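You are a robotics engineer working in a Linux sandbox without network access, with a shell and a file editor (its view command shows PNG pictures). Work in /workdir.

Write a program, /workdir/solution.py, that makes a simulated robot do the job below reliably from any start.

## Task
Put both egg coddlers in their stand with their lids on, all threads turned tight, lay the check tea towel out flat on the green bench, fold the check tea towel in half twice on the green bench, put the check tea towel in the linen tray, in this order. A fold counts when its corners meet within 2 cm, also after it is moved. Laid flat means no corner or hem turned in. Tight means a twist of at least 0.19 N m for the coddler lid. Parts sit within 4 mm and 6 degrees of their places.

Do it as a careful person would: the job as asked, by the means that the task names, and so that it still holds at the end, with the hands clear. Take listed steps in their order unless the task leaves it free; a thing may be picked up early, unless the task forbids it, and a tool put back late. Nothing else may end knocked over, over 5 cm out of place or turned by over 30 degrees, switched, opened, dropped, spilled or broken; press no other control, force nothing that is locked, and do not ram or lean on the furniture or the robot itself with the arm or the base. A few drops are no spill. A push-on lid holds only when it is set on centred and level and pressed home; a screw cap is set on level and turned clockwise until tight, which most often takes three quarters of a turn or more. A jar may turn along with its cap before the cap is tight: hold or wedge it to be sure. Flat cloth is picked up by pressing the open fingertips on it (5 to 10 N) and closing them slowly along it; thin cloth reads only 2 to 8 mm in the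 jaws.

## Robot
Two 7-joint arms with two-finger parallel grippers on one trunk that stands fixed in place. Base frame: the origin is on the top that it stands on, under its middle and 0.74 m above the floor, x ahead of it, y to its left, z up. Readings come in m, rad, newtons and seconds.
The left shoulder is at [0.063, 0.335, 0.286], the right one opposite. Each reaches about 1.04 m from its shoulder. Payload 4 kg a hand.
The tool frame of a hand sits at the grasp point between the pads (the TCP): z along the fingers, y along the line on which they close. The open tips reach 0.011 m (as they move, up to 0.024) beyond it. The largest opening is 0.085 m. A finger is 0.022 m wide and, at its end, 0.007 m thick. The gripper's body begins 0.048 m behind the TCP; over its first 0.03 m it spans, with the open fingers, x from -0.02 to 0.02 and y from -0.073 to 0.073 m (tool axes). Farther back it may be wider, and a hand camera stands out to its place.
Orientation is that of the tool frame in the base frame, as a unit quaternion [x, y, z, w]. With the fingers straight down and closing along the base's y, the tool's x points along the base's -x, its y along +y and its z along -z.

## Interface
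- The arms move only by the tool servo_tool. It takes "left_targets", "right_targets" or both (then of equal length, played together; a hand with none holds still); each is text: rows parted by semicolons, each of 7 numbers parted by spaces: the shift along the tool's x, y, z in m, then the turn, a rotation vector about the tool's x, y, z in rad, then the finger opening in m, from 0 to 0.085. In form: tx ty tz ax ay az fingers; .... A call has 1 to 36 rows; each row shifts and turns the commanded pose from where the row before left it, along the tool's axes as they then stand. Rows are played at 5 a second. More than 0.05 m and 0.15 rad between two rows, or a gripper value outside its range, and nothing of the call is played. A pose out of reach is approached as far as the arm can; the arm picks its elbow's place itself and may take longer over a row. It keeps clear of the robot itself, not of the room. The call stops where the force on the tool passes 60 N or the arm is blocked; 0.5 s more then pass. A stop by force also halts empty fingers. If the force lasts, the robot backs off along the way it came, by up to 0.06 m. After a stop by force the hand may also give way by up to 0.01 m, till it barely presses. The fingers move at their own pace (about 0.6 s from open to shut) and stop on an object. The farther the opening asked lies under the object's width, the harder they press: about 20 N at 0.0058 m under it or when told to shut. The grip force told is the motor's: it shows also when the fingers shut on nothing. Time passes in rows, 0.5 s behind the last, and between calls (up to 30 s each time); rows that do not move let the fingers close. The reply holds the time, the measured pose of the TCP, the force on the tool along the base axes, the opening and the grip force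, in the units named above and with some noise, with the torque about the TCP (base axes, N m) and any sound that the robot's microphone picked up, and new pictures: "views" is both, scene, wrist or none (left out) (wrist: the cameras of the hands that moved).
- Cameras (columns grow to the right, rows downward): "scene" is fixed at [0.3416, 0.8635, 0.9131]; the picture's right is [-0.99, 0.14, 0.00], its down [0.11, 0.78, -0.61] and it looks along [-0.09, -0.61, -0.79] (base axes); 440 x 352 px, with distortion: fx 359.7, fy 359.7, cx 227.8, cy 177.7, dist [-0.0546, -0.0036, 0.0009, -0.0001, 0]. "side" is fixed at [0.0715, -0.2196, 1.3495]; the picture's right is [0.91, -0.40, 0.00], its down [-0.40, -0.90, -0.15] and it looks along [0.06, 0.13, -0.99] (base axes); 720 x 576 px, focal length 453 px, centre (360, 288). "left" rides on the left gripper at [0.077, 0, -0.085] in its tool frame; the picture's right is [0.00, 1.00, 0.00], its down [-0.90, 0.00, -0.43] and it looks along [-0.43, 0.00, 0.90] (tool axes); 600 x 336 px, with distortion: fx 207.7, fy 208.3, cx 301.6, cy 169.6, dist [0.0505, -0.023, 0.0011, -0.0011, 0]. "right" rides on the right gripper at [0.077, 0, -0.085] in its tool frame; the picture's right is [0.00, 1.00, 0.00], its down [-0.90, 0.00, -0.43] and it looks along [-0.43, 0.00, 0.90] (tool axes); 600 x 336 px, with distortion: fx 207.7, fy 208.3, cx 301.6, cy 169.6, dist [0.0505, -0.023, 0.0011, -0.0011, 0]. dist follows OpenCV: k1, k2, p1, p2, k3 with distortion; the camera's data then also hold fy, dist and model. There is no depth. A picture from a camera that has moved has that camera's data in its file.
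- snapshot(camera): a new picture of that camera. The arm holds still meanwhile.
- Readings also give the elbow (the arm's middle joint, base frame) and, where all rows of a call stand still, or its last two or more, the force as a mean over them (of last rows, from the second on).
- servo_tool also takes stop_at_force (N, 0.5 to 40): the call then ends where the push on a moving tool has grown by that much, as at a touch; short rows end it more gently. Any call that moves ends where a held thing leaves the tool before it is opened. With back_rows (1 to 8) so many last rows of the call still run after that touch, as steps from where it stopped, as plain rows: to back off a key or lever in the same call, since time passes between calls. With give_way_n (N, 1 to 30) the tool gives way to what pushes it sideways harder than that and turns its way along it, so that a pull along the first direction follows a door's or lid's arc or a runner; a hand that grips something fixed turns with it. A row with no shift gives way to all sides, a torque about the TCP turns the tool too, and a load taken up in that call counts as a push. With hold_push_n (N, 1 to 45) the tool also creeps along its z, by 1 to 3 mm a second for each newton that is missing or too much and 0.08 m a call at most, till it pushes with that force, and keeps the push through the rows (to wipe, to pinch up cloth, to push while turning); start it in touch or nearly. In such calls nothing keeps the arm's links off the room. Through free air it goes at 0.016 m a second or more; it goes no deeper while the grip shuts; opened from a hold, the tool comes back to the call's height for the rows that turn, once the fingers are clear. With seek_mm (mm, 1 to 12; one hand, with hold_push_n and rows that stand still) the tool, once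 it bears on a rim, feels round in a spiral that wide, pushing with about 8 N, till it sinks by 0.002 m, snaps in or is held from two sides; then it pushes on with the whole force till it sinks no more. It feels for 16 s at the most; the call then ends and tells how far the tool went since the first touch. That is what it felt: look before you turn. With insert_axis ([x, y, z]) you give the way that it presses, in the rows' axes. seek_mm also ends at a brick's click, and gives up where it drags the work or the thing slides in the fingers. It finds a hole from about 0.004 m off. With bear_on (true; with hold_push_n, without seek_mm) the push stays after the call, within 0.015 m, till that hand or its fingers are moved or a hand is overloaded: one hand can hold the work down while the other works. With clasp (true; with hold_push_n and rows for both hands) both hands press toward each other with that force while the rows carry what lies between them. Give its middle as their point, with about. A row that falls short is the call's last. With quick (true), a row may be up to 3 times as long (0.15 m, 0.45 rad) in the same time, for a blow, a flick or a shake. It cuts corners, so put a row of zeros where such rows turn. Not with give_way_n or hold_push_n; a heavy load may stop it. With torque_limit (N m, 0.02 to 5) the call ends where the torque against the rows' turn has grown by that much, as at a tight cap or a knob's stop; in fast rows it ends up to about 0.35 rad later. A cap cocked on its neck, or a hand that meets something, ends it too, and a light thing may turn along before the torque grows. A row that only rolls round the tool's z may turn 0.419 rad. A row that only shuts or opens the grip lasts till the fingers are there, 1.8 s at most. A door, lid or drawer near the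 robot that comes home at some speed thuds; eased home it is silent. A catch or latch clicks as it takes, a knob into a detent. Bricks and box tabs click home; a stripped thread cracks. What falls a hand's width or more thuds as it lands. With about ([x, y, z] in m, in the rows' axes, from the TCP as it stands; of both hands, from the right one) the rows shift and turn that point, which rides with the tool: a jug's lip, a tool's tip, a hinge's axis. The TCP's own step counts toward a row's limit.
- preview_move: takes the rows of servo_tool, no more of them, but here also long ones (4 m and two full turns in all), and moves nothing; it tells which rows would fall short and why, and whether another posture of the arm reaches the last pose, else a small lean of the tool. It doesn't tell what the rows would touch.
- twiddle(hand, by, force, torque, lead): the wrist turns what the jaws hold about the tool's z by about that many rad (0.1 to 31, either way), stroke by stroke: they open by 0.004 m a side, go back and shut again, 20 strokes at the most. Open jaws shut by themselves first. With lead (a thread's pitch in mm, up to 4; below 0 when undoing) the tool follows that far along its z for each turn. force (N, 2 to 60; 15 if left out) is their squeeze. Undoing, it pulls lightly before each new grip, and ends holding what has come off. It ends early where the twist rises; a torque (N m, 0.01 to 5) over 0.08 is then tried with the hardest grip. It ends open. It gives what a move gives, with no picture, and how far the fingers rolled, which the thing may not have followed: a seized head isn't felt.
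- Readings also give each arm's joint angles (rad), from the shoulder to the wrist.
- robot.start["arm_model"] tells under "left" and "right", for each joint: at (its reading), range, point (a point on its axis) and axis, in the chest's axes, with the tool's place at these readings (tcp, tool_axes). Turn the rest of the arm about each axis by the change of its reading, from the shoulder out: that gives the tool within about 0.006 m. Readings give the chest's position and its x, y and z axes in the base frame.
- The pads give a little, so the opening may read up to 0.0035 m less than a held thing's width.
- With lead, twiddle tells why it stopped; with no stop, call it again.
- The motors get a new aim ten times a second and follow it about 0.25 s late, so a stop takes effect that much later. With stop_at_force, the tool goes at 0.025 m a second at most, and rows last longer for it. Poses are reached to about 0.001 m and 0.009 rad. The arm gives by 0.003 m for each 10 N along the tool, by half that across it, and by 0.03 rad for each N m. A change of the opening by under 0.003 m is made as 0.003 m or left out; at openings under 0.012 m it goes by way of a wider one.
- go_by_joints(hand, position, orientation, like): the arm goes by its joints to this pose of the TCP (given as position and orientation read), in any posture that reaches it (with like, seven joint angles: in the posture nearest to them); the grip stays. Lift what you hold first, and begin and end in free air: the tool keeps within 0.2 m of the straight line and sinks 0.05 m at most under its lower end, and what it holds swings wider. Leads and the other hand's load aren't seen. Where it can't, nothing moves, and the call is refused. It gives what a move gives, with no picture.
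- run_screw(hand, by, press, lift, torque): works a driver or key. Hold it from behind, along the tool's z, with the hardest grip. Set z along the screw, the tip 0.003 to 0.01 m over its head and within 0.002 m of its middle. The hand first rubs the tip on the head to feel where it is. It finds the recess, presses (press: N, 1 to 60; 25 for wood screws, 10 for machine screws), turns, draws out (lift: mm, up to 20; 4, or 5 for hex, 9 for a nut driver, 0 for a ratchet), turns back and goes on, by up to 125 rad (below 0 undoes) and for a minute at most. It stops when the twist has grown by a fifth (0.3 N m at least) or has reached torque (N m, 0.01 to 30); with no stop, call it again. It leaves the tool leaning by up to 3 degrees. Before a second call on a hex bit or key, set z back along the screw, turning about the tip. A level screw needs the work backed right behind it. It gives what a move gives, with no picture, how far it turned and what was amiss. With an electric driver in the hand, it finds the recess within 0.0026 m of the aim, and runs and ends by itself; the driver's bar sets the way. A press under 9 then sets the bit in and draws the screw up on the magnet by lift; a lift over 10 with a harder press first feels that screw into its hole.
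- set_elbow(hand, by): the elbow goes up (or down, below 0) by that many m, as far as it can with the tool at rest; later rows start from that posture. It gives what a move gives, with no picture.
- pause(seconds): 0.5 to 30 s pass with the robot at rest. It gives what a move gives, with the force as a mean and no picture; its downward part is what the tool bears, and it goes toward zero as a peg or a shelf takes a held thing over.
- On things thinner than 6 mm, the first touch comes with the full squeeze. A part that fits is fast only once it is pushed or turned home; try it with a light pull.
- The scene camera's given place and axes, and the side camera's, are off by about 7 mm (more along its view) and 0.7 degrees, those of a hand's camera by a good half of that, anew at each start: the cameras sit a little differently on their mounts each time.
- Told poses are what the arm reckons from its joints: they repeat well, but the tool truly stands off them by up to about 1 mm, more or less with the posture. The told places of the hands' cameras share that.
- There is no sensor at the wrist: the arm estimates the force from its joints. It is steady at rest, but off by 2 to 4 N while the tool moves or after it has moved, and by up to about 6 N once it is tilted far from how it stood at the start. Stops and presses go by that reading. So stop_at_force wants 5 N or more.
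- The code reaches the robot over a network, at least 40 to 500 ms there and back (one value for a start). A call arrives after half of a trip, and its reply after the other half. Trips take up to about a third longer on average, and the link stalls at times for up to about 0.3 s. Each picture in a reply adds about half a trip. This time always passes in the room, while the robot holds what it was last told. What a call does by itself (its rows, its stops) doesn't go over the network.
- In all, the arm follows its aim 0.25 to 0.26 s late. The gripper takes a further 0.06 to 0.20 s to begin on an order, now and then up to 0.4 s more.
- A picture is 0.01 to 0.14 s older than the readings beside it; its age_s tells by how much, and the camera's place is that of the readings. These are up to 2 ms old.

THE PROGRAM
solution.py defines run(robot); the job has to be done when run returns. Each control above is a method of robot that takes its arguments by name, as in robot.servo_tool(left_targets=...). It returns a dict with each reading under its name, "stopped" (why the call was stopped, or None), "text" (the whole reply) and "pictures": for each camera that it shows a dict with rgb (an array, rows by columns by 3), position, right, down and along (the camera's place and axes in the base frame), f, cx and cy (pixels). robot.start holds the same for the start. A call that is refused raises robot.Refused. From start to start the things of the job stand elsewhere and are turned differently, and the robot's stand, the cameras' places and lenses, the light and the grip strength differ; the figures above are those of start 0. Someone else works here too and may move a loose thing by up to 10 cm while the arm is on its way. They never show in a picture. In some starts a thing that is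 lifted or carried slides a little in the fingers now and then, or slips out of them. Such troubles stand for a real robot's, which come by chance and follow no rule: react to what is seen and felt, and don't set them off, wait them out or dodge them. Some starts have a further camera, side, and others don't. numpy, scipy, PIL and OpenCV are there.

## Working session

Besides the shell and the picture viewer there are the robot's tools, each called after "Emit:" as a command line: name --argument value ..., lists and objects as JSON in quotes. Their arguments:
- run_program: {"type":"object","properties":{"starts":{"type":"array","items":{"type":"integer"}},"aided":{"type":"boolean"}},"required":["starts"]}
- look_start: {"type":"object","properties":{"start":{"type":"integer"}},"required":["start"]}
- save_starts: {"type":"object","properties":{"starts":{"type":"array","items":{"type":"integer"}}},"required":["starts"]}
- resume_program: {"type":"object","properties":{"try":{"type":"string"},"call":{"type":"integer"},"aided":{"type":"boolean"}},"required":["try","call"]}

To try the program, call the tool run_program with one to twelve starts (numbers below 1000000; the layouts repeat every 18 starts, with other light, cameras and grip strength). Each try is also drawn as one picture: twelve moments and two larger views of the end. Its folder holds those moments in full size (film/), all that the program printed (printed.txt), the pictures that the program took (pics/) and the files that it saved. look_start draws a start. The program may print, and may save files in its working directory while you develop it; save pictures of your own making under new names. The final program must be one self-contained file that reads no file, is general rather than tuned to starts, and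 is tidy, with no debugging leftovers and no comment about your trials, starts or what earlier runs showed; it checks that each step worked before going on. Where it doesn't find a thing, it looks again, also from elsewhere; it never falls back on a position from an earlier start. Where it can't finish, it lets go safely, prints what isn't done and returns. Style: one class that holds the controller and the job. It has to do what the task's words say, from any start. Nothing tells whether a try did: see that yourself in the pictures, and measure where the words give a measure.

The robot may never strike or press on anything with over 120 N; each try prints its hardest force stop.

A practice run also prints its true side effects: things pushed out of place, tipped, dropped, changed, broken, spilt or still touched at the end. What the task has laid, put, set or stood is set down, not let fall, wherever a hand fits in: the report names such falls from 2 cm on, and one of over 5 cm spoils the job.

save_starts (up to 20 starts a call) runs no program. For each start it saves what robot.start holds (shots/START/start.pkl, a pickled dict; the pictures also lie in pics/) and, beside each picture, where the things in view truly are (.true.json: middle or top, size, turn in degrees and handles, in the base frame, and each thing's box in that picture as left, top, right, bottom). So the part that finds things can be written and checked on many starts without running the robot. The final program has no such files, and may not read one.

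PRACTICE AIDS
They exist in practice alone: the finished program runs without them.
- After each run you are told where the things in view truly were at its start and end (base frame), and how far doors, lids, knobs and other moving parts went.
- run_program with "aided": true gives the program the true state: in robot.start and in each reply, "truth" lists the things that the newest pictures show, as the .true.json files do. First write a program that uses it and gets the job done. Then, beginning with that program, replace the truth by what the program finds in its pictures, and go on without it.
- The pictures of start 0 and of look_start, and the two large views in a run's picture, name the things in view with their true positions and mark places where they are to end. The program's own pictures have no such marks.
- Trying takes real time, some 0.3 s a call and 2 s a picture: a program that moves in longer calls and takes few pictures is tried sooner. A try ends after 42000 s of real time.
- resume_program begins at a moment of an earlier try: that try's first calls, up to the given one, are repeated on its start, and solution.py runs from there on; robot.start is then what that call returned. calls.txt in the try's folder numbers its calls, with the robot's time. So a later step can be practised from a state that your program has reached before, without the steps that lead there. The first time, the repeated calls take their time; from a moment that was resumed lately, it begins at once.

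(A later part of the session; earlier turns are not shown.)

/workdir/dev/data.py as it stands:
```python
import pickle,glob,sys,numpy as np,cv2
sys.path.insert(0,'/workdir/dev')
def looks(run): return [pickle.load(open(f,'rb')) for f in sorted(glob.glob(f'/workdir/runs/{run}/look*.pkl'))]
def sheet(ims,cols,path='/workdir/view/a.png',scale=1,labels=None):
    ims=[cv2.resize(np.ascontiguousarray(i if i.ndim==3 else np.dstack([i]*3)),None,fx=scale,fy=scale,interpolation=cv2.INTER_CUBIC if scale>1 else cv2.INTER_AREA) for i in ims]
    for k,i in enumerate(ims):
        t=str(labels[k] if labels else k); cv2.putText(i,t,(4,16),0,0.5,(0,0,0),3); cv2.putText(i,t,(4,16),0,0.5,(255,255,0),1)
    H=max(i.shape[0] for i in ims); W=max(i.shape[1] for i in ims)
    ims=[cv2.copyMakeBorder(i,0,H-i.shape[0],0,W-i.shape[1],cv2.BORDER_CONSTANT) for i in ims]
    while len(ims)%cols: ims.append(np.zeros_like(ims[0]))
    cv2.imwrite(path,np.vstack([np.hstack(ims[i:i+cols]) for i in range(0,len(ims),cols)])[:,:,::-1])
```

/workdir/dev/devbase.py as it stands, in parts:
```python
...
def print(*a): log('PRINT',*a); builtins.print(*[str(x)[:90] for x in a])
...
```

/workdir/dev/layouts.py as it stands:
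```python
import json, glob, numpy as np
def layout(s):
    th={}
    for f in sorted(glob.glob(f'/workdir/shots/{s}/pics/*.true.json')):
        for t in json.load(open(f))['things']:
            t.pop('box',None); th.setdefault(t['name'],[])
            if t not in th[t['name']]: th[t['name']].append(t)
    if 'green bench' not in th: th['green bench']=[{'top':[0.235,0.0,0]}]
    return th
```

```bash
cd /workdir && cat src/30_coddlers.py; cat build.sh dev/devbase.py
```

```text
    # ------------------------------------------------------------------ the coddlers

    @staticmethod
    def cylinders(thing):
        """Upright cylinders that cover a thing."""
        at, kind = thing["at"], thing["kind"]
        if kind == "stand":
            return [(*(at + side * WELL * heading(thing["yaw"])), 0.038, 0.02) for side in (-1, 0, 1)]
        if kind == "tray":
            along, across = heading(thing["yaw"]), heading(thing["yaw"] + np.pi / 2)
            return [(*(at + a * along + b * across), 0.05, 0.03)
                    for a in np.linspace(-0.095, 0.095, 5) for b in np.linspace(-0.065, 0.065, 4)]
        z = thing["z"]
        return [(*at, radius, z + top) for radius, top in BULK[kind]]

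    @staticmethod
    def grips(kind, at, z, tilt):
        """Poses all round in which the pads meet a jar's belly or a lid's knob."""
        yaw = np.linspace(-np.pi, np.pi, 24, endpoint=False)
        width, tips = GRIPS[kind]
        pad = tip_reach(width) - 0.009
        height = z + tips + 0.009 * np.cos(tilt) + 0.011 * abs(np.sin(tilt))
        poses = stance(at, height, yaw, tilt)
        poses[:, :3] -= pad * tool_axes(poses)[..., 2]
        return poses

    def plan_carry(self, thing, to, z, onto=()):
        """The route to a grip on a thing that also lets the hand set it down at to, on height z."""
        kind, skip = thing["kind"], (thing, *onto)
        for tilt in (0, -0.3, 0.35, -0.45, 0.5, -0.6, 0.65, 0.8):
            takes, puts = self.grips(kind, thing["at"], thing["z"], tilt), self.grips(kind, to, z, tilt)
            there = self.routes("left", self.pose("left"), takes, 0.17)
            room = self.slack("left", there, GRIPS[kind][0] + 0.028, (thing,))
            room -= 0.002 * abs(there[:, -1, 3] - there[:, 0, 3]) * (room > 0.02)
            for best in np.argsort(-room)[:4]:
                if room[best] > 0.004:
                    angles = self.follow("left", there[best:best + 1])[0][0, -1]
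                    onward = self.routes("left", there[best, -1], puts, 0.17)
                    if self.slack("left", onward, GRIPS[kind][0] + 0.012, skip, angles).max() > 0.004:
                        return there[best]
        return None

    def take(self, thing, plan, centred=False):
        """Grip a thing after a look at it from close above. plan() gives the route to the grip."""
        width = GRIPS[thing["kind"]][0]
        path, expected = self.planned("left", plan), thing["at"]
        if path is None:
            raise RuntimeError(f"no grip on the {thing['kind']} is in reach")
        grip = path[-1].copy()
        self.go("left", np.vstack([path[:-5], raised(grip, 0.07)]), grip=OPEN)
        self.locate(dict(thing) if centred else thing, self.look("left"))
        grip[:2] += thing["at"] - expected
        self.go("left", raised(grip, 0.035), grip=width + 0.026)
        if self.move("left", grip, step=0.015, stop_at_force=14):
            raise RuntimeError(f"the hand met something beside the {thing['kind']}")
        self.shut_on(thing)
        self.taken = thing, grip

    def holds(self, thing):
        return abs(self.gap("left") - GRIPS[thing["kind"]][0]) < 0.004

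    def shut_on(self, thing):
        for _ in range(3):
            self.fingers("left", 0)
            if self.holds(thing):
                return
            self.note("gap off")
        raise RuntimeError(f"the grip on the {thing['kind']} failed")

    def bear(self, way, **options):
        """Move with a thing in the hand, which has to stay there."""
        stopped = self.move("left", way, **options)
        if not self.holds(self.taken[0]):
            raise RuntimeError(f"the {self.taken[0]['kind']} slipped out of the fingers")
        return stopped

    def low_route(self, puts, onto, short, extra):
        """A path to one of these poses on which the held thing keeps just clear of what is under it."""
        thing, here = self.taken[0], self.pose("left")
        stops = puts - stance(short * heading(puts[:, 3]))
        arcs = self.routes("left", here, stops, 0)[:, 2:-5]
        bulge = np.sin(np.linspace(0, np.pi, arcs.shape[1]))[:, None] * (arcs[..., :2] - self.base["left"])
        arcs = np.vstack([arcs + size * stance(bulge) for size in (0, -0.2, 0.2, 0.4)])
        ends = np.tile(puts, (4, 1))
        ends[:, 3] = arcs[:, -1, 3]
        paths = np.concatenate([arcs, blend(arcs[:, -1], ends, 3)], 1)
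        ground = np.array([c for one in self.things if one is not thing for c in self.cylinders(one)]
                          + [(*place, 0.01, 0.06) for place in self.cloth[::5]])
        middles = paths[..., :2] + 0.017 * tool_axes(paths)[..., :2, 2]
        under = np.where(norm(middles[..., None, :] - ground[:, :2]) < ground[:, 2] + 0.04, ground[:, 3] + 0.013, 0.008)
        ramps = norm(middles[:, None] - middles[:, :, None])
        foot = (under.max(-1)[:, None] - np.maximum(ramps - 0.015, 0)).max(-1) + extra
        paths[..., 2] = foot + self.grips(thing["kind"], (0, 0), 0, here[4])[0, 2]
        paths = np.concatenate([paths, blend(paths[:, -1], ends, 3)], 1)
        room = self.slack("left", paths, GRIPS[thing["kind"]][0] + 0.014, (thing, onto))
        room = np.minimum(room, self.inside_bench(paths).min(1))
        effort = foot.mean(1) + 0.002 * abs(paths[:, -1, 3] - paths[:, 0, 3])
        best = np.argmax(np.where(room > 0, np.minimum(room, 0.02) - effort, -1))
        return paths[best] if room[best] > 0 else None

    def carry(self, place, z, onto=None):
        """Bring the held thing above place(), on top of onto. Returns the pose that sets it down."""
        thing, expected = self.taken[0], place()
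        puts = self.grips(thing["kind"], expected, z, self.pose("left")[4])
        options = ((short, extra) for extra in (0, 0.03, 0.07) for short in ((0.06, 0) if onto else (0,)))
        path = next((path for path in (self.low_route(puts, onto, *option) for option in options)
                     if path is not None), None)
        if path is None:
            raise RuntimeError(f"there is no way to carry the {thing['kind']}")
        self.bear(path[:-6], step=0.02)
        shift = np.zeros(6)
        if onto:
            here = self.pose("left")
            level = self.grips(thing["kind"], (0, 0), 0, here[4])[0, 2]
            self.locate(onto, self.look("left"), dict(thing, at=here[:2], z=here[2] - level))
            shift[:2] = place() - expected
        self.bear(path[-6:-3] + shift, step=0.02)
        return path[-1] + shift

    def set_down(self, pose):
        """Lower the held thing till it stands at this pose. Where it meets a rim, feel round for the way in."""
        along, across = heading(pose[3]), heading(pose[3] + np.pi / 2)
        for ahead, aside in FEEL:
            there = pose + stance(ahead * along + aside * across)
            self.bear([at_height(self.pose("left"), pose[2] + 0.018), raised(there, 0.018)], step=0.02)
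            self.bear(raised(there, -0.012), step=0.004, stop_at_force=6)
            if self.pose("left")[2] - pose[2] > 0.003:
                self.note("rim %.4f" % (self.pose("left")[2] - pose[2]))
                self.roll("left", [0] * 5, 0, hold_push_n=9)
            high = self.pose("left")[2] - pose[2]
            self.note("set down %.4f" % high)
            if high < -0.009:
                break
            if high < 0.003:
                return
        raise RuntimeError(f"the {self.taken[0]['kind']} does not go into its place")

    def let_go(self):
        self.fingers("left", min(self.gap("left") + 0.014, OPEN))
        self.taken = None
        self.move("left", raised(self.pose("left"), 0.06))

    def screwing_room(self, thing, at):
        """Room for the upright hand to turn either way on a coddler at this place."""
        middle = self.grips("coddler", at, 0, 0)[0]
        middle[3] = bearing(at - self.base["left"])
        sweeps = blend(middle, middle + stance((0, 0), 0, (SWEEP / 2, -SWEEP / 2)), 12)
        return self.slack("left", sweeps, 0.05, (thing,), self.elbow_up("left", middle)).min()

    def work_place(self, jar):
        """Where a lid can be screwed on this jar: where it stands, or else the nearest free place."""
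        places = np.vstack([jar["at"], grid(0.0, 0.6, -0.1, 0.8, 0.02).reshape(-1, 2)])
        others = np.array([c for thing in self.things if thing is not jar for c in self.cylinders(thing)])
        free = np.min([(norm(places[:, None] - others[:, :2]) - others[:, 2]).min(1), self.inside_bench(places),
                       norm(places[:, None] - self.cloth).min(1), norm(places - self.base["left"]) - 0.23], axis=0)
        free[0] += 0.03
        fit = (free > 0.07) & (norm(places - self.base["left"]) < 0.55)
        for place in sorted(places[fit], key=lambda place: norm(place - jar["at"]))[:20]:
            if self.screwing_room(jar, place) > 0.005:
                return place
        raise RuntimeError("there is no free place to screw a lid on")

    def make_room_to_screw(self, jar):
        place = self.work_place(jar)
        if norm(place - jar["at"]) > 0:
            self.take(jar, lambda: self.plan_carry(jar, place, 0))
            self.set_down(self.carry(lambda: place, 0))
            jar.update(at=place, z=0.0)
            self.let_go()

    def put_lid_on(self, jar, lid):
        """Set a lid on the jar's collar. The two count as one coddler from then on."""
        self.take(lid, lambda: self.plan_carry(lid, jar["at"], LID_RESTS, (jar,)))
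        self.set_down(self.carry(lambda: jar["at"], LID_RESTS, jar))
        self.things = [thing for thing in self.things if thing is not lid]
        jar["kind"] = "coddler"
        self.let_go()

    def regrip(self, coddler, turns):
        """Let go of the knob and grip it again after each of these turns. Crossed grips centre it."""
        grip = self.grips("coddler", self.pose("left")[:2], 0.004, 0)[0]
        for turn in turns:
            grip[3] = self.pose("left")[3]
            self.fingers("left", 0.05)
            self.move("left", grip)
            steps = int(abs(turn) / 0.38) + 1
            self.roll("left", [-turn / steps] * steps, 0.05)
            self.shut_on(coddler)
        coddler["at"] = self.pose("left")[:2]

    def screw_stroke(self, sweep, push):
        """Turn the lid under a push that keeps the jar from turning. Returns the hand's last height."""
        self.roll("left", [0] * 5, 0, hold_push_n=push)
        stopped = self.roll("left", [0.3] * round(sweep / 0.3), 0, hold_push_n=push)
        self.note("turned")
        height = self.pose("left")[2]
        self.roll("left", [0] * 4, 0, hold_push_n=4)
        return np.nan if stopped else height

    def screw_lid(self, coddler):
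        """Turn the lid till it is down on its seat and a further stroke takes it no deeper."""
        def plan():
            pose = self.grips("coddler", coddler["at"], 0.006, 0)[0]
            pose[3] = outward + SWEEP / 2 - np.pi / 2
            return self.pick_route("left", pose[None], 0.16, 0.05, (coddler,))

        outward = bearing(coddler["at"] - self.base["left"])
        self.take(coddler, plan, centred=True)
        self.taken = None
        self.regrip(coddler, [np.pi / 2])
        self.screw_stroke(SWEEP, 20)
        heights = [1.0]
        for sweep in [SWEEP] + [SWEEP / 2] * 6:
            back = sweep - SWEEP / 2 - wrap(self.pose("left")[3] - outward)
            self.regrip(coddler, [back - np.pi / 2, np.pi / 2])
            heights.append(self.screw_stroke(sweep, 43))
            if heights[-1] < SEATED and np.nanmin(heights[:-1]) - heights[-1] < 0.0004:
                self.regrip(coddler, [np.pi / 2, np.pi / 2])
                self.note("centred")
                self.let_go()
                return
        raise RuntimeError("a lid does not go tight")

    def put_in_stand(self, coddler):
        stand = self.find("stand")[0]
        free = [index for index, well in enumerate(self.wells())
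                if all(norm(one["at"] - well) > 0.02 for one in self.find("coddler"))]
        index = min(free, key=lambda index: norm(self.wells()[index] - self.base["left"]))
        self.take(coddler, lambda: self.plan_carry(coddler, self.wells()[index], WELL_FLOOR), centred=True)
        self.set_down(self.carry(lambda: self.wells()[index], WELL_FLOOR, stand))
        coddler.update(at=self.wells()[index], z=WELL_FLOOR)
        self.settled = [stand] + [one for one in self.find("coddler") if one["z"] > 0]
        self.let_go()

    def coddler_step(self):
        """Do the next thing that the coddlers need. Returns False if there is nothing left to do."""
        loose = [one for one in self.find("coddler") if one["z"] == 0]
        if loose:
            self.make_room_to_screw(loose[0])
            self.screw_lid(loose[0])
            self.put_in_stand(loose[0])
        elif self.find("jar"):
            jar = max(self.find("jar"), key=lambda thing: norm(thing["at"] - self.base["left"]))
            self.make_room_to_screw(jar)
            self.put_lid_on(jar, min(self.find("lid"), key=lambda thing: norm(thing["at"] - jar["at"])))
        else:
            return False
        return True

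    def put_back(self):
        """After a mishap: set what is in the hand back where it came from, and get clear."""
        if self.taken and self.holds(self.taken[0]):
            here, grip = self.pose("left"), self.taken[1]
            if norm(here[:2] - grip[:2]) > 0.01:
                path = self.low_route(grip[None], None, 0, 0)
                self.move("left", self.routes("left", here, grip, 0.2)[:-1] if path is None else path[:-1], step=0.02)
            self.move("left", raised(grip, -0.012), step=0.004, stop_at_force=6)
        self.taken = None
        self.fingers("left", min(self.gap("left") + 0.014, OPEN))
        here = self.pose("left")
        self.move("left", at_height(here, max(here[2], 0.17)))

    def do_coddlers(self):
        for _ in range(10):
            try:
                self.survey()
                while self.coddler_step():
                    pass
                return
            except RuntimeError as trouble:
                print(f"Trying again: {trouble}.")
                self.put_back()
        raise RuntimeError("the coddlers keep going wrong")

#!/bin/bash
# build.sh [dev files...] : concatenates src/*.py (and dev overrides) into solution.py
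cd /workdir; cat src/*.py "$@" > solution.py

# ======================= DEV =======================
import builtins, pickle, traceback
np.set_printoptions(precision=4, suppress=True, linewidth=200)
_log=open('log.txt','w')
def log(*a): builtins.print(*a,file=_log,flush=True)
def print(*a): log('PRINT',*a); builtins.print(*[str(x)[:90] for x in a])
class DevJob(Job):
    def __init__(s,robot):
        s.truth=robot.start.get('truth'); s.npic=0; s.ncall=0
        Job.__init__(s,robot)
        s.layout=None
    def call(s,control,**a):
        r=Job.call(s,control,**a); s.ncall+=1
        if r.get('truth'):
            names={t['name'] for t in r['truth']}
            s.truth=r['truth']+[t for t in (s.truth or []) if t['name'] not in names]
        if r.get('stopped'): log('  [%d] stopped:'%s.ncall,r['stopped'][:110])
        return r
    def true(s,name): return [t for t in s.truth or [] if t['name']==name]
    def look(s,hand,tag=''):
        p=Job.look(s,hand); s.npic+=1
        q={k:v for k,v in p.items() if k in('rgb','position','right','down','along','f','fy','cx','cy','dist','hand','gap','angles','gaps')}
        q['truth']=s.truth; q['tag']=tag; q['pose']=s.pose(hand); q['call']=s.ncall
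        pickle.dump(q,open('look%03d.pkl'%s.npic,'wb')); return p
    def note(s,tag,hand='left'):
        r=s.now; p=s.pose(hand); extra=''
        if s.truth and s.true('egg coddler'):
            a,b=[min(s.true(n),key=lambda t:norm(np.array(t['centre'][:2])-p[:2])) for n in('egg coddler','coddler lid')]
            extra='jar %s %s lid %s tilt %s rel %d'%(a['centre'],a.get('tilt'),b['centre'],b.get('tilt'),(a['yaw']-b['yaw'])%360)
        log('[%d] %.0fs'%(s.ncall,r['time_s']),tag,p,'gap',r[hand+'_finger_gap'],r[hand+'_grip_force'],'F',r[hand+'_wrist_force'],'Mz',r[hand+'_moment'][2],extra)
    def errors(s,things):
        out=[]
        for t in things:
            n={'jar':'egg coddler','coddler':'egg coddler','lid':'coddler lid','stand':'coddler stand','tray':'dry tray'}[t['kind']]
            c=[np.array((u.get('centre') or u['top'])[:2]) for u in s.true(n)]
            if c: out.append('%s %s (%.2f)'%(t['kind'],np.round(1000*min((t['at']-x for x in c),key=norm),1),t.get('score',0)))
        return ' '.join(out)
    def locate(s,thing,picture,*a):
        try: Job.locate(s,thing,picture,*a)
        finally: log('  [%d] locate pic %d'%(s.ncall,s.npic),s.errors([dict(thing,score=s.fit(dict(thing),[picture]))]))
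    def sort_out(s,pictures):
        Job.sort_out(s,pictures); log('[%d] survey'%s.ncall,s.bench,s.errors(s.things))
    def calibrate(s,pictures):
        Job.calibrate(s,pictures); log('calibrated',len(pictures),s.mount[pictures[0]['hand']]*1000)
    def main(s): pass
def run(robot):
    job=Experiment(robot)
    try: job.main()
    except Exception: log(traceback.format_exc()); builtins.print('FAILED',traceback.format_exc()[-200:])
```

```bash
cd /workdir && cat dev/old40b.txt dev/x9.py dev/xc.py dev/model.py dev/fake.py dev/t1.py dev/t7.py
```

```text
    # ------------------------------------------------------------------ handling cloth

    def lean(self, hand, paths):
        """The paths, tilted as little as it takes to keep the wrist within easy reach."""
        tilts = np.linspace(-0.6, 0.6, 25)
        back = TO_WRIST * np.sin(tilts)[:, None] * heading(paths[..., 3:4])
        out = norm(paths[..., None, :2] - back - self.base[hand])
        reach = np.hypot(out, paths[..., 2:3] + TO_WRIST * np.cos(tilts) - SHOULDER)
        strain = np.maximum(0.25 - out, 0) + np.maximum(reach - 0.7, 0) + 0.08 * abs(tilts)
        paths[..., 4] = ndimage.uniform_filter1d(tilts[np.argmin(strain, -1)], 3, mode="nearest")
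        return paths

    def plan_pair(self, places, closings, stations, splay=None):
        """Paths on which the hands carry two pinches (left, right) through stations, or None.

        A station is (x, y, z, turn, apart) of the middle between the hands; at turn 0 they are abreast.
        On the way to the first one the hands swivel till each faces splay toward the other.
        """
        line = places[0] - places[1]
        first = np.r_[np.mean(places, 0), tip_reach(PINCH), wrap(bearing(line) - np.pi / 2), norm(line)]
        corners = np.vstack([first, raised(first, 0.06), stations])
        states = np.vstack([first, blend(corners[:-1], corners[1:], 4).reshape(-1, 5)])
        share = np.clip(np.arange(len(states)) / 4 - 1, 0, 1)
        paths, courses = {}, {}
        for hand, side, closing, flips in zip(HANDS, (1, -1), closings, ((0, 0, 1, 1), (0, 1, 0, 1))):
            swivel = wrap(closing + np.pi * (np.array(flips) + 0.5) - first[3])[:, None]
            if splay is not None:
                swivel = swivel + share * (wrap(2 * (-side * splay - swivel)) / 2)
            path = np.zeros((4, len(states), 5))
            path[..., :2] = states[:, :2] + side * states[:, 4:] / 2 * heading(states[:, 3] + np.pi / 2)
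            path[..., 2], path[..., 3] = states[:, 2], states[:, 3] + swivel
            paths[hand] = self.lean(hand, path)
            courses[hand] = self.follow(hand, path, np.array([self.elbow_up(hand, way[0]) for way in path]))[0]
        room = np.min([self.slack(hand, paths[hand], 0.02, angles=courses[hand][:, 0], beside=courses[other])
                       for hand, other in (HANDS, HANDS[::-1])], axis=0)
        twist = sum(abs(course[..., 6]).max(1) for course in courses.values())
        best = np.argmax(np.minimum(room, 0.015) - 0.001 * twist * (room > 0.008))
        self.note("room %s twist %s" % (room, twist))
        return {hand: paths[hand][best] for hand in HANDS} if room[best] > 0 else None

    def together(self, ways, step=0.035, **options):
        """Move the hands through their poses in step with each other, starting and ending gently."""
        return self.play(self.paced(ways, step, ease=True), **options)

    def work_fingers(self, hands, openings, shifts=None, **options):
        """Rows that work the fingers, and shift each tool by a given amount in all."""
        targets = {}
        for hand in hands:
            shift = np.zeros(3) if shifts is None else tool_axes(self.pose(hand)).T @ shifts[hand]
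            shares = -np.diff(openings, prepend=openings[0]) / max(np.ptp(openings), 1e-6)
            targets[hand + "_targets"] = "; ".join("%.5f %.5f %.5f 0 0 0 %.4f" % (*share * shift, opening)
                                                   for share, opening in zip(shares, openings))
            self.grip[hand] = float(openings[-1])
        self.call("servo_tool", **targets, **options)

    def pinch(self, poses, width=PINCH, push=11, thick=0.0, shifts=None):
        """Press the open tips on the cloth and close them slowly along it. True if all hands have it."""
        for hand in sorted(poses, key=lambda hand: norm(poses[hand][:2] - self.base[hand])):
            self.travel(hand, raised(poses[hand], 0.06), grip=width, over=0.14)
            self.lift_elbow(hand, 0.03)
        self.together({hand: raised(pose, thick - 0.001) for hand, pose in poses.items()}, 0.025)
        self.work_fingers(poses, np.r_[[width] * 4, np.linspace(width, 0, 7)[1:], 0, 0], shifts, hold_push_n=push)
        return all(self.gap(hand) > 0.001 for hand in poses)

    def release(self, hands, width=PINCH):
        self.work_fingers(hands, np.r_[np.linspace(0.005, width, 3), width])
        self.play(self.paced({hand: raised(self.pose(hand), 0.09) for hand in hands}, 0.02))

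    def over_edge(self, length, apart, end):
        """Stations that let cloth of this length hang, then draw it in over the bench's front edge."""
        front, y = self.bench["front"], self.lane
        return np.array([(x, y, z, 0, apart) for x, z in (
            (front - 0.15, min(length + 0.05, 0.45)), (front + 0.06, min(length + 0.05, 0.28)), (front + 0.045, 0.1),
            (front - 0.02, 0.075), (end + 0.03, 0.055), (end, 0.047), (end, 0.033))])

class Experiment(Experiment):
    def side_look(s,tag,x):
        s.travel('right',np.r_[x,s.lane-0.2,0.1,np.pi/2,0.45]+np.array([[0,0,0,0,0],[0,0,0.04,0,-0.2],[0,0,0.08,0,-0.3]]),grip=OPEN,needed=False); s.look('right',tag)
    def plow(s,poses,inward,w,roll,push=13):
        start={h:p-np.r_[inward[h]*w/2,0,0,0] for h,p in poses.items()}
        for h in sorted(poses,key=lambda h:norm(poses[h][:2]-s.base[h])):
            s.travel(h,raised(start[h],0.06),grip=w,over=0.14); s.lift_elbow(h,0.03)
        s.together({h:at_height(p,tip_reach(w)+0.002) for h,p in start.items()},0.025); rows={}
        for h,p in poses.items():
            out=tool_axes(p).T@np.r_[-inward[h],0]; turn=np.cross(out,[0,0,1])*roll; Z=np.zeros(3)
            R=lambda t,r,g:'%.5f %.5f %.5f %.4f %.4f %.4f %.4f'%(*t,*r,g)
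            rows[h+'_targets']='; '.join([R(Z,turn,w)]+[R(Z,Z,w)]*5+[R(-out*w/16,-turn/8*0,g) for g in np.linspace(w,0,9)[1:]]+[R(Z,Z,0)]*3); s.grip[h]=0.0
        s.call('servo_tool',**rows,hold_push_n=push)
        log('  plow',[(s.gap(h),s.pose(h),s.now[h+'_wrist_force'],s.now[h+'_moment']) for h in poses]); s.scene('plowed')
        s.together({h:raised(p,0.04) for h,p in poses.items()},0.02); s.scene('lifted')
        for h in poses: s.look(h,'lifted')
    def main(s):
        s.know(); s.lane=-0.03; F=s.bench['front']
        s.folds()
        c=s.corners()[:,:2]; m=c.mean(0)+[0,-0.006]; w=0.042; bite=0.031
        far=np.array([c[:,0].mean()+0.007-bite,m[1]]); near=np.array([c[:,0].mean()-0.202+bite,m[1]]); H=norm(far-near); x=F-0.03-0.16
        sl=s.slack; s.slack=lambda *a,**k:sl(*a,**k)+0.02
        paths=s.plan_pair(np.array([far,near]),[0,0],s.over_edge(0.16,H,x))
        s.plow({h:p[0] for h,p in paths.items()},{'left':np.array([-1.,0]),'right':np.array([1.,0])},w,0.04)
        s.together({h:p[4:13] for h,p in paths.items()}); s.scene('hang')
        s.together({h:p[13:] for h,p in paths.items()}); s.scene('down')
        s.release(HANDS,0.02); s.back()
        for h in HANDS: s.look(h,'fold2')
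        s.scene('fold2'); s.park('left'); s.side_look('lip',x)
        p=np.r_[x-0.012+0.035,s.lane,0.028,-np.pi/2,0]
        s.plow({'right':p},{'right':np.array([1.,0])},0.052,0.07)
        t=s.find('tray')[0]; ty=t['yaw']-np.pi*round(t['yaw']/np.pi); w=heading(ty+np.pi/2)
        T=lambda y,z:np.r_[t['at']+y*w,z,ty,0]
        way=s.lean('right',np.array([raised(p,0.06),raised(p,0.17),T(0.2,0.2),T(0.14,0.12)]))
        s.together({'right':way}); s.scene('pad_hang')
        s.together({'right':s.lean('right',np.array([T(0.06,0.08),T(-0.04,0.065),T(-0.058,0.055),T(-0.058,0.042)]))}); s.scene('pad_down')
        s.release(['right'],0.025); s.travel('right',s.viewpoints(t['at'],0.22,0,0.3,0.0),grip=OPEN); s.look('right','tray'); s.scene('tray')

import random
class Common(DevJob):
    def __init__(s,robot):
        robot.start.setdefault('arm_model',MODEL); robot.start.setdefault('chest position',CHEST)
        DevJob.__init__(s,robot)
        for h in HANDS: s.grip[h]=0.0 if s.gap(h)<0.012 else min(s.gap(h),OPEN)
    def towel(s): return s.true('check tea towel')[0]
    def corners(s): return np.array(s.towel()['own_corners'])
    def scene(s,tag):
        r=s.call('snapshot',camera='scene'); s.nsc=getattr(s,'nsc',0)+1
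        cv2.imwrite('sc%02d_%s.png'%(s.nsc,tag),r['pictures']['scene']['rgb'][:,:,::-1])
        t=s.towel(); c=s.corners()
        log('[%d] %.0fs'%(s.ncall,s.now['time_s']),tag,str(np.round(1000*c).astype(int).tolist()).replace(', ',','),'sides',np.int32(1000*norm(c-np.roll(c,-1,0))),'open',t.get('lies_open'),'top',t.get('top_z'),'gaps',s.gap('left'),s.gap('right'))
    def know(s):
        s.scene('start'); b=s.true('green bench')[0]['top']; s.bench=dict(back=b[0]-.34,front=b[0]+.34,right=b[1]-.59,left=b[1]+.59)
        K={'egg coddler':'jar','coddler lid':'lid','coddler stand':'stand','dry tray':'tray'}
        s.things=[dict(kind=K[t['name']],at=np.array((t.get('centre') or t['top'])[:2]),z=0.0,yaw=np.radians(t['yaw']+90)) for t in s.truth if t['name'] in K]
    def together(s,ways,step=0.03,**o):
        stopped=s.play(s.paced(ways,step,ease=True),**o)
        if stopped:
            log('  TROUBLE',s.gap('left'),s.gap('right'))
            s.play(s.paced({h:np.atleast_2d(w)[-1:] for h,w in ways.items()},step,ease=True))
MODEL={'left': {'at': [0.41225, 0.45745, 1.08141, 1.66278, -0.42028, 1.27636, -2.3897], 'range': [[-3.05433, 3.05433], [-2.19911, 2.19911], [-3.05433, 3.05433], [0.03491, 2.53073], [-3.05433, 3.05433], [-2.04204, 2.04204], [-3.05433, 3.05433]], 'point': [[0.06, 0.33, -0.1283], [0.0622, 0.3349, 0.0], [0.1498, 0.3035, 0.1888], [0.2384, 0.2615, 0.375], [0.3877, 0.3929, 0.3123], [0.4619, 0.462, 0.2816], [0.4623, 0.4618, 0.1142]], 'axis': [[0.0, 0.0, -1.0], [0.4007, 0.9162, 0.0], [0.4047, -0.177, 0.8972], [-0.5371, 0.748, 0.3898], [0.6998, 0.6532, -0.2892], [-0.6825, 0.7309, -0.0008], [0.0013, 0.0, -1.0]], 'slides': [False, False, False, False, False, False, False], 'tcp': [0.4625, 0.4618, -0.0279], 'tool_axes': [[-1.0, 0.0006, -0.0013], [0.0006, 1.0, 0.0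], [0.0013, 0.0, -1.0]]}, 'right': {'at': [0.85923, 0.41783, 0.00925, 1.33343, -0.00436, 1.38946, 2.29109], 'range': [[-3.05433, 3.05433], [-2.19911, 2.19911], [-3.05433, 3.05433], [0.03491, 2.53073], [-3.05433, 3.05433], [-2.04204, 2.04204], [-3.05433, 3.05433]], 'point': [[0.06, -0.33, -0.1283], [0.0641, -0.3335, 0.0], [0.1246, -0.273, 0.1923], [0.1756, -0.2042, 0.3846], [0.3061, -0.0459, 0.3472], [0.3748, 0.0325, 0.3282], [0.3747, 0.0328, 0.1607]], 'axis': [[0.0, 0.0, 1.0], [-0.7573, 0.6531, 0.0], [-0.265, -0.3073, -0.914], [-0.7518, 0.6594, -0.0037], [-0.6492, -0.7391, 0.1794], [-0.7512, 0.66, 0.0006], [-0.0002, -0.0011, 1.0]], 'slides': [False, False, False, False, False, False, False], 'tcp': [0.3747, 0.033, 0.0187], 'tool_axes': [[-1.0, 0.0006, -0.0002], [0.0006, 1.0, 0.0011], [0.0002, 0.0011, -1.0]]}}
CHEST=[0.0, -0.0001, 0.2858]
"""Kinematic stand-in for the robot, to test planning offline."""
import sys,pickle,json,os,time
sys.path.insert(0,'/workdir/dev')
from layouts import layout
os.makedirs('/tmp/fake',exist_ok=True); os.chdir('/tmp/fake')
exec(open('/workdir/solution.py').read())
class Fake:
    class Refused(Exception): pass
    def __init__(s,n):
        s.start=pickle.load(open(f'/workdir/shots/{n}/start.pkl','rb'))
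        s.start['truth']=[dict(t,name=k) for k,v in layout(n).items() for t in v]
        s.job=None; s.t=0
    def state(s,h,q,gap):
        P,A,tcp,R=s.job.chain(h,q[None])
        return {h+'_position':tcp[0].tolist(),h+'_orientation':Rotation.from_matrix(R[0]).as_quat().tolist(),h+'_joint angles':q.tolist(),h+'_finger_gap':gap,'stopped':None,'time_s':s.t,h+'_wrist_force':[0,0,0],h+'_moment':[0,0,0]}
    def servo_tool(s,**kw):
        out={}
        for h in HANDS:
            if h+'_targets' not in kw: continue
            rows=np.array([r.split() for r in kw[h+'_targets'].split(';')],float); assert len(rows)<=36
            p=np.array(s.job.now[h+'_position']); R=Rotation.from_quat(s.job.now[h+'_orientation']); path=[]
            for r in rows:
                assert norm(r[:3])<=0.05 and (norm(r[3:6])<=0.15 or (norm(r[:5])<1e-6 and abs(r[5])<0.419)),r
                p=p+R.apply(r[:3]); R=R*Rotation.from_rotvec(r[3:6]); a=R.as_matrix()
                path.append(np.r_[p,bearing(a[:,0]),np.arcsin(a[2,0]),np.arctan2(-a[2,1],-a[2,2])])
            q=s.job.follow(h,np.array(path)[None])[0][0,-1]
            g=rows[-1,6] or getattr(s.job,'expect',0.002)
            out.update(s.state(h,q,g))
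        s.t+=len(rows)*0.2+0.8; out['time_s']=s.t
        return out
    def go_by_joints(s,hand,position,orientation,like):
        a=Rotation.from_quat(orientation).as_matrix(); yaw=np.arctan2(a[0,1],-a[1,1])
        p=np.r_[position,bearing(a[:,0]),np.arcsin(a[2,0]),np.arctan2(-a[2,1],-a[2,2])]; s.t+=9
        return s.state(hand,s.job.follow(hand,np.tile(p,(1,8,1)),np.array(like))[0][0,-1],s.job.gap(hand))
    def set_elbow(s,hand,by):
        q=np.array(s.job.now[hand+'_joint angles']); p=s.job.pose(hand); s.t+=3
        for _ in range(30):
            c=np.tile(q,(3,1)); c[:,2]+=[-0.1,0,0.1]; c=s.job.follow(hand,np.tile(p,(3,1,1)),c)[0][:,-1]
            q=c[np.argmax(s.job.chain(hand,c)[0][:,3,2])]
        return s.state(hand,q,s.job.gap(hand))
    def snapshot(s,camera): s.t+=0.5; return {'pictures':{camera:{}}}
import inspect,re,textwrap
_src=open('/workdir/solution.py').read(); _a=_src.index('    def slack('); _b=_src.index('    def routes(')
NAMES=['joint','elbow','miss','fixed','own','wall','bench','things','other']; WHY=[]
def _why(hand,rooms,course):
    names=NAMES if len(rooms)==9 else NAMES[:7]+NAMES[8:]
    out=[]
    for i in range(rooms.shape[1]):
        k,t=np.unravel_index(np.argmin(rooms[:,i]),rooms[:,i].shape); out.append('%s@%d/%d %.3f'%(names[k],t,rooms.shape[2],rooms[k,i,t])+(str(course[i,t].round(1)) if k==0 else ''))
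    WHY.append((hand,out))
exec(textwrap.dedent(_src[_a:_b]).replace('    return np.min(rooms, axis=(0, 2))','    _why(hand,rooms,course); return np.min(rooms, axis=(0, 2))')); Job.slack=slack
exec(open('/workdir/dev/fake.py').read())
sys.path.insert(0,'/workdir/dev')
KIND={'egg coddler':'jar','coddler lid':'lid','coddler stand':'stand','dry tray':'tray'}
class T(Experiment):
    def locate(s,thing,pic,*a):
        if not s.taken: s.expect=GRIPS[thing['kind']][0]; s.info.append('%s:%.2f'%(thing['kind'][0],s.pose('left')[4]))
    def look(s,*a): s.nl=getattr(s,'nl',0)+1; return dict(seen=np.zeros((9,9),np.float32))
    def fit(s,*a): return 0
    def project(s,*a): return np.zeros((3,2),np.float32)
    def calibrate(s,p): s.info.append('cal%d'%len(p))
    def measure_bench(s,p):
        b=s.true('green bench')[0]['top']; s.bench=dict(back=b[0]-.34,front=b[0]+.34,right=b[1]-.59,left=b[1]+.59)
    def cloth_map(s,p,places): return norm(places-s.true('check tea towel')[0]['centre'][:2])<0.12
    def sort_out(s,p):
        s.info.append('sv%d'%len(p))
        if s.things: return
        places = grid(-0.3, 0.7, -0.8, 0.9, 0.008); s.cloth=places[s.cloth_map(0,places)]
        for t in s.truth:
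            if t['name'] in KIND: s.things.append(dict(kind=KIND[t['name']],at=np.array((t.get('centre') or t['top'])[:2]),z=0.0,yaw=np.radians(t['yaw']+90)))
    def screw_stroke(s,*a): Job.screw_stroke(s,*a); return 0.088
    def set_down(s,p): s.move("left",p)
    def low_route(s,*a):
        r=Job.low_route(s,*a)
        if r is not None: s.info.append("[%.0f %d %.2f]"%(1000*a[2],1000*a[3],r[:,2].max()))
        return r
    def put_back(s): raise RuntimeError('fail')
    def unwind(s,h,p): s.info.append('U'); Job.unwind(s,h,p)
    def lift_elbow(s,h,slump=0.01):
        if slump<0.01: s.info.append('F')
        Job.lift_elbow(s,h,slump)
for n in (map(int,sys.argv[1:]) if sys.argv[1:] else range(18)):
    r=Fake(n); j=r.job=T(r); j.info=[]; t0=time.time()
    try: j.main(); res='ok'
    except RuntimeError as e: res=str(e)
    builtins.print(n,res,'sim %.0f cpu %.0f'%(r.t,time.time()-t0),' '.join(j.info).replace(':0.00','').replace(':-0.00',''),flush=True)
exec(open('/workdir/dev/tops.py').read())
from layouts import layout
def show(j,pics,lab,box=None):
    c=j.cloth.mean(0) if len(j.cloth) else np.array([.3,0]); box=box or (0.08,0.6,c[1]-.28,c[1]+.28); cell=0.0016
    P=grid(*box,cell); acc=0;n=0
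    for l in pics:
        px=j.project(l,np.dstack([P,np.full(P.shape[:2],0.002)])); w=(sample(l['seen'],px)>0.99)[...,None]; acc=acc+sample(l['rgb'],px)*np.float32(w); n=n+w
    im=np.uint8(acc/np.maximum(n,1)).copy(); U=lambda p:tuple(map(int,((p[:2]-P[0,0])/cell)[::-1].round()))
    m=np.uint8(j.towel_at('cloth',P)>0.5); cv2.drawContours(im,cv2.findContours(m,0,1)[0],-1,(0,90,0),1)
    for d in j.dots(): cv2.circle(im,U(d),2,(0,0,0),-1)
    for row,cs in j.hems():
        cv2.polylines(im,[np.int32([U(d) for d in row])],False,(0,0,255),2)
        for d,k in zip(row[[0,-1]],cs):
            if k: cv2.circle(im,U(d),6,(255,255,0),2)
    return im
def bench(j,n):
    b=layout(n%18)['green bench'][0]['top']; j.bench=dict(back=b[0]-.34,front=b[0]+.34,right=b[1]-.59,left=b[1]+.59)
if __name__=='__main__':
    ims=[];lab=[]
    for d,idx in [('012_start72',[0]),('012_start72',[5]),('012_start72',[6]),('012_start73',[3]),('012_start76',[0]),('012_start76',[3]),('012_start80',[0]),('012_start80',[3]),('012_start81',[3]),('012_start82',[0]),('012_start82',[3]),('012_start87',[6]),('012_start87',[8]),('012_start90',[4]),('013_start87',[0,1]),('015_start87',[0,1]),('015_start87',[2,3]),('020_start87',[0,1]),('020_start87',[4,5]),('020_start87',[8])]:
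        n=int(d.split('start')[1]); L=looks(d); j=job(n); bench(j,n); pics=[j.develop(dict(L[i])) for i in idx]
        j.map_towel(pics); ims.append(show(j,pics,d)); c,s=j.outline(); lab.append(d[:3]+' %d %s %d'%(n,np.int32(1000*norm(c-np.roll(c,-1,0))),1000*s))
    sheet(ims,5,labels=lab)
```

```bash
cd /workdir && grep -h "stopped:" runs/0[12]*/log.txt | sed 's/.*stopped: //' | cut -c1-110 | sed 's/[0-9.-]\+/N/g' | sort | uniq -c | sort -rn | head; cat dev/tops.py dev/off.py dev/x3.py | head -60; python3 - <<'E'
import sys; sys.path.insert(0,'dev')
from layouts import layout
import numpy as np
for n in range(18):
    L=layout(n); b=L['green bench'][0]['top']; t=L['dry tray'][0]; s=L['coddler stand'][0]; w=L['check tea towel'][0]
    P=lambda t:np.round((t.get('centre') or t['top'])[:2],2).tolist()
    print(n,'front %.3f right %.2f'%(b[0]+.34,b[1]-.59),'tray',P(t),(t['yaw']+180)%180-90,'stand',P(s),(s['yaw']+180)%180-90,'towel',P(w),w.get('size'))
E
```

```text
    100 stopped in row N (left hand): the force on the tool changed by as much as was asked; the commanded pose now li
     14 stopped in row N (left hand): the held thing left the tool; the commanded pose is now the measured one
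      4 stopped in row N (right hand): the held thing left the tool; the commanded pose is now the measured one
      2 stopped in row N (left hand): the force on the tool passed its limit at N N (the readings are from after the
      1 stopped in row N (left hand): the arm was blocked (hand on something outside); the commanded pose is now the 
exec(open('/workdir/dev/off.py').read())
def top_view(j,l,box=(0.1,0.62,-0.28,0.24),cell=0.001,mark=True):
    P=grid(*box,cell); px=j.project(l,np.dstack([P,np.full(P.shape[:2],0.002)])); im=sample(l['rgb'],px).copy()
    t=[t for t in l['truth'] or [] if 'towel' in t['name']]
    if t and mark:
        for k,p in enumerate(np.array(t[0]['own_corners'])):
            u=np.int32((p[:2]-P[0,0])/cell)[::-1]; cv2.circle(im,tuple(map(int,u)),5,(0,0,255),1)
    return im
import sys,types,time,os; sys.path.insert(0,'/workdir/dev')
from data import *
exec(''.join(open(f).read() for f in sorted(glob.glob('/workdir/src/*.py'))))
np.set_printoptions(precision=4, suppress=True, linewidth=200)
def job(n,cls=None):
    r=types.SimpleNamespace(start=pickle.load(open(f'/workdir/shots/{n%18}/start.pkl','rb'))); return (cls or Job)(r)
KIND={'egg coddler':'jar','coddler lid':'lid','coddler stand':'stand','dry tray':'tray'}
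def true_things(truth):
    return [dict(kind=KIND[t['name']],at=np.array((t.get('centre') or t['top'])[:2]),z=0.0,yaw=np.radians(t['yaw']+90*(t['name']!='x'))) for t in truth if t['name'] in KIND]
class Experiment(DevJob):
    def main(s):
        s.get_ready(); s.do_coddlers()
0 front 0.575 right -0.64 tray [0.34, -0.41] 26.0 stand [0.17, 0.23] -70.0 towel [0.3, -0.04] None
1 front 0.525 right -0.64 tray [0.28, -0.39] -12.0 stand [0.29, 0.2] -84.0 towel [0.32, -0.03] None
2 front 0.525 right -0.59 tray [0.29, -0.33] 1.0 stand [0.31, 0.48] 70.0 towel [0.32, 0.0] None
3 front 0.525 right -0.64 tray [0.34, -0.37] -22.0 stand [0.23, 0.19] -84.0 towel [0.27, -0.04] None
4 front 0.525 right -0.64 tray [0.34, -0.41] -12.0 stand [0.2, 0.21] -82.0 towel [0.28, -0.11] None
5 front 0.575 right -0.59 tray [0.4, -0.3] -12.0 stand [0.17, 0.09] -14.0 towel [0.31, -0.01] None
6 front 0.575 right -0.64 tray [0.39, -0.39] -28.0 stand [0.39, 0.16] 32.0 towel [0.38, -0.1] None
7 front 0.575 right -0.64 tray [0.3, -0.44] -14.0 stand [0.32, 0.42] 65.0 towel [0.37, -0.14] None
8 front 0.575 right -0.54 tray [0.31, -0.27] -15.0 stand [0.25, 0.28] -37.0 towel [0.37, 0.06] None
9 front 0.575 right -0.59 tray [0.38, -0.3] -1.0 stand [0.44, 0.29] -72.0 towel [0.32, 0.01] None
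10 front 0.575 right -0.64 tray [0.3, -0.4] 20.0 stand [0.15, 0.11] 42.0 towel [0.31, -0.01] None
11 front 0.575 right -0.59 tray [0.37, -0.27] -4.0 stand [0.32, 0.3] 0.0 towel [0.31, 0.0] None
12 front 0.525 right -0.64 tray [0.34, -0.34] 3.0 stand [0.24, 0.23] 72.0 towel [0.25, -0.13] None
13 front 0.575 right -0.59 tray [0.35, -0.33] -15.0 stand [0.34, 0.19] 69.0 towel [0.34, -0.03] None
14 front 0.475 right -0.39 tray [0.24, -0.1] -7.0 stand [0.34, 0.44] -14.0 towel [0.23, 0.21] None
15 front 0.575 right -0.59 tray [0.29, -0.41] 7.0 stand [0.2, 0.2] 74.0 towel [0.32, -0.03] None
16 front 0.475 right -0.39 tray [0.29, -0.18] 7.0 stand [0.04, 0.64] -41.0 towel [0.26, 0.11] None
17 front 0.525 right -0.64 tray [0.3, -0.41] -32.0 stand [0.17, 0.09] 75.0 towel [0.25, -0.13] None
```

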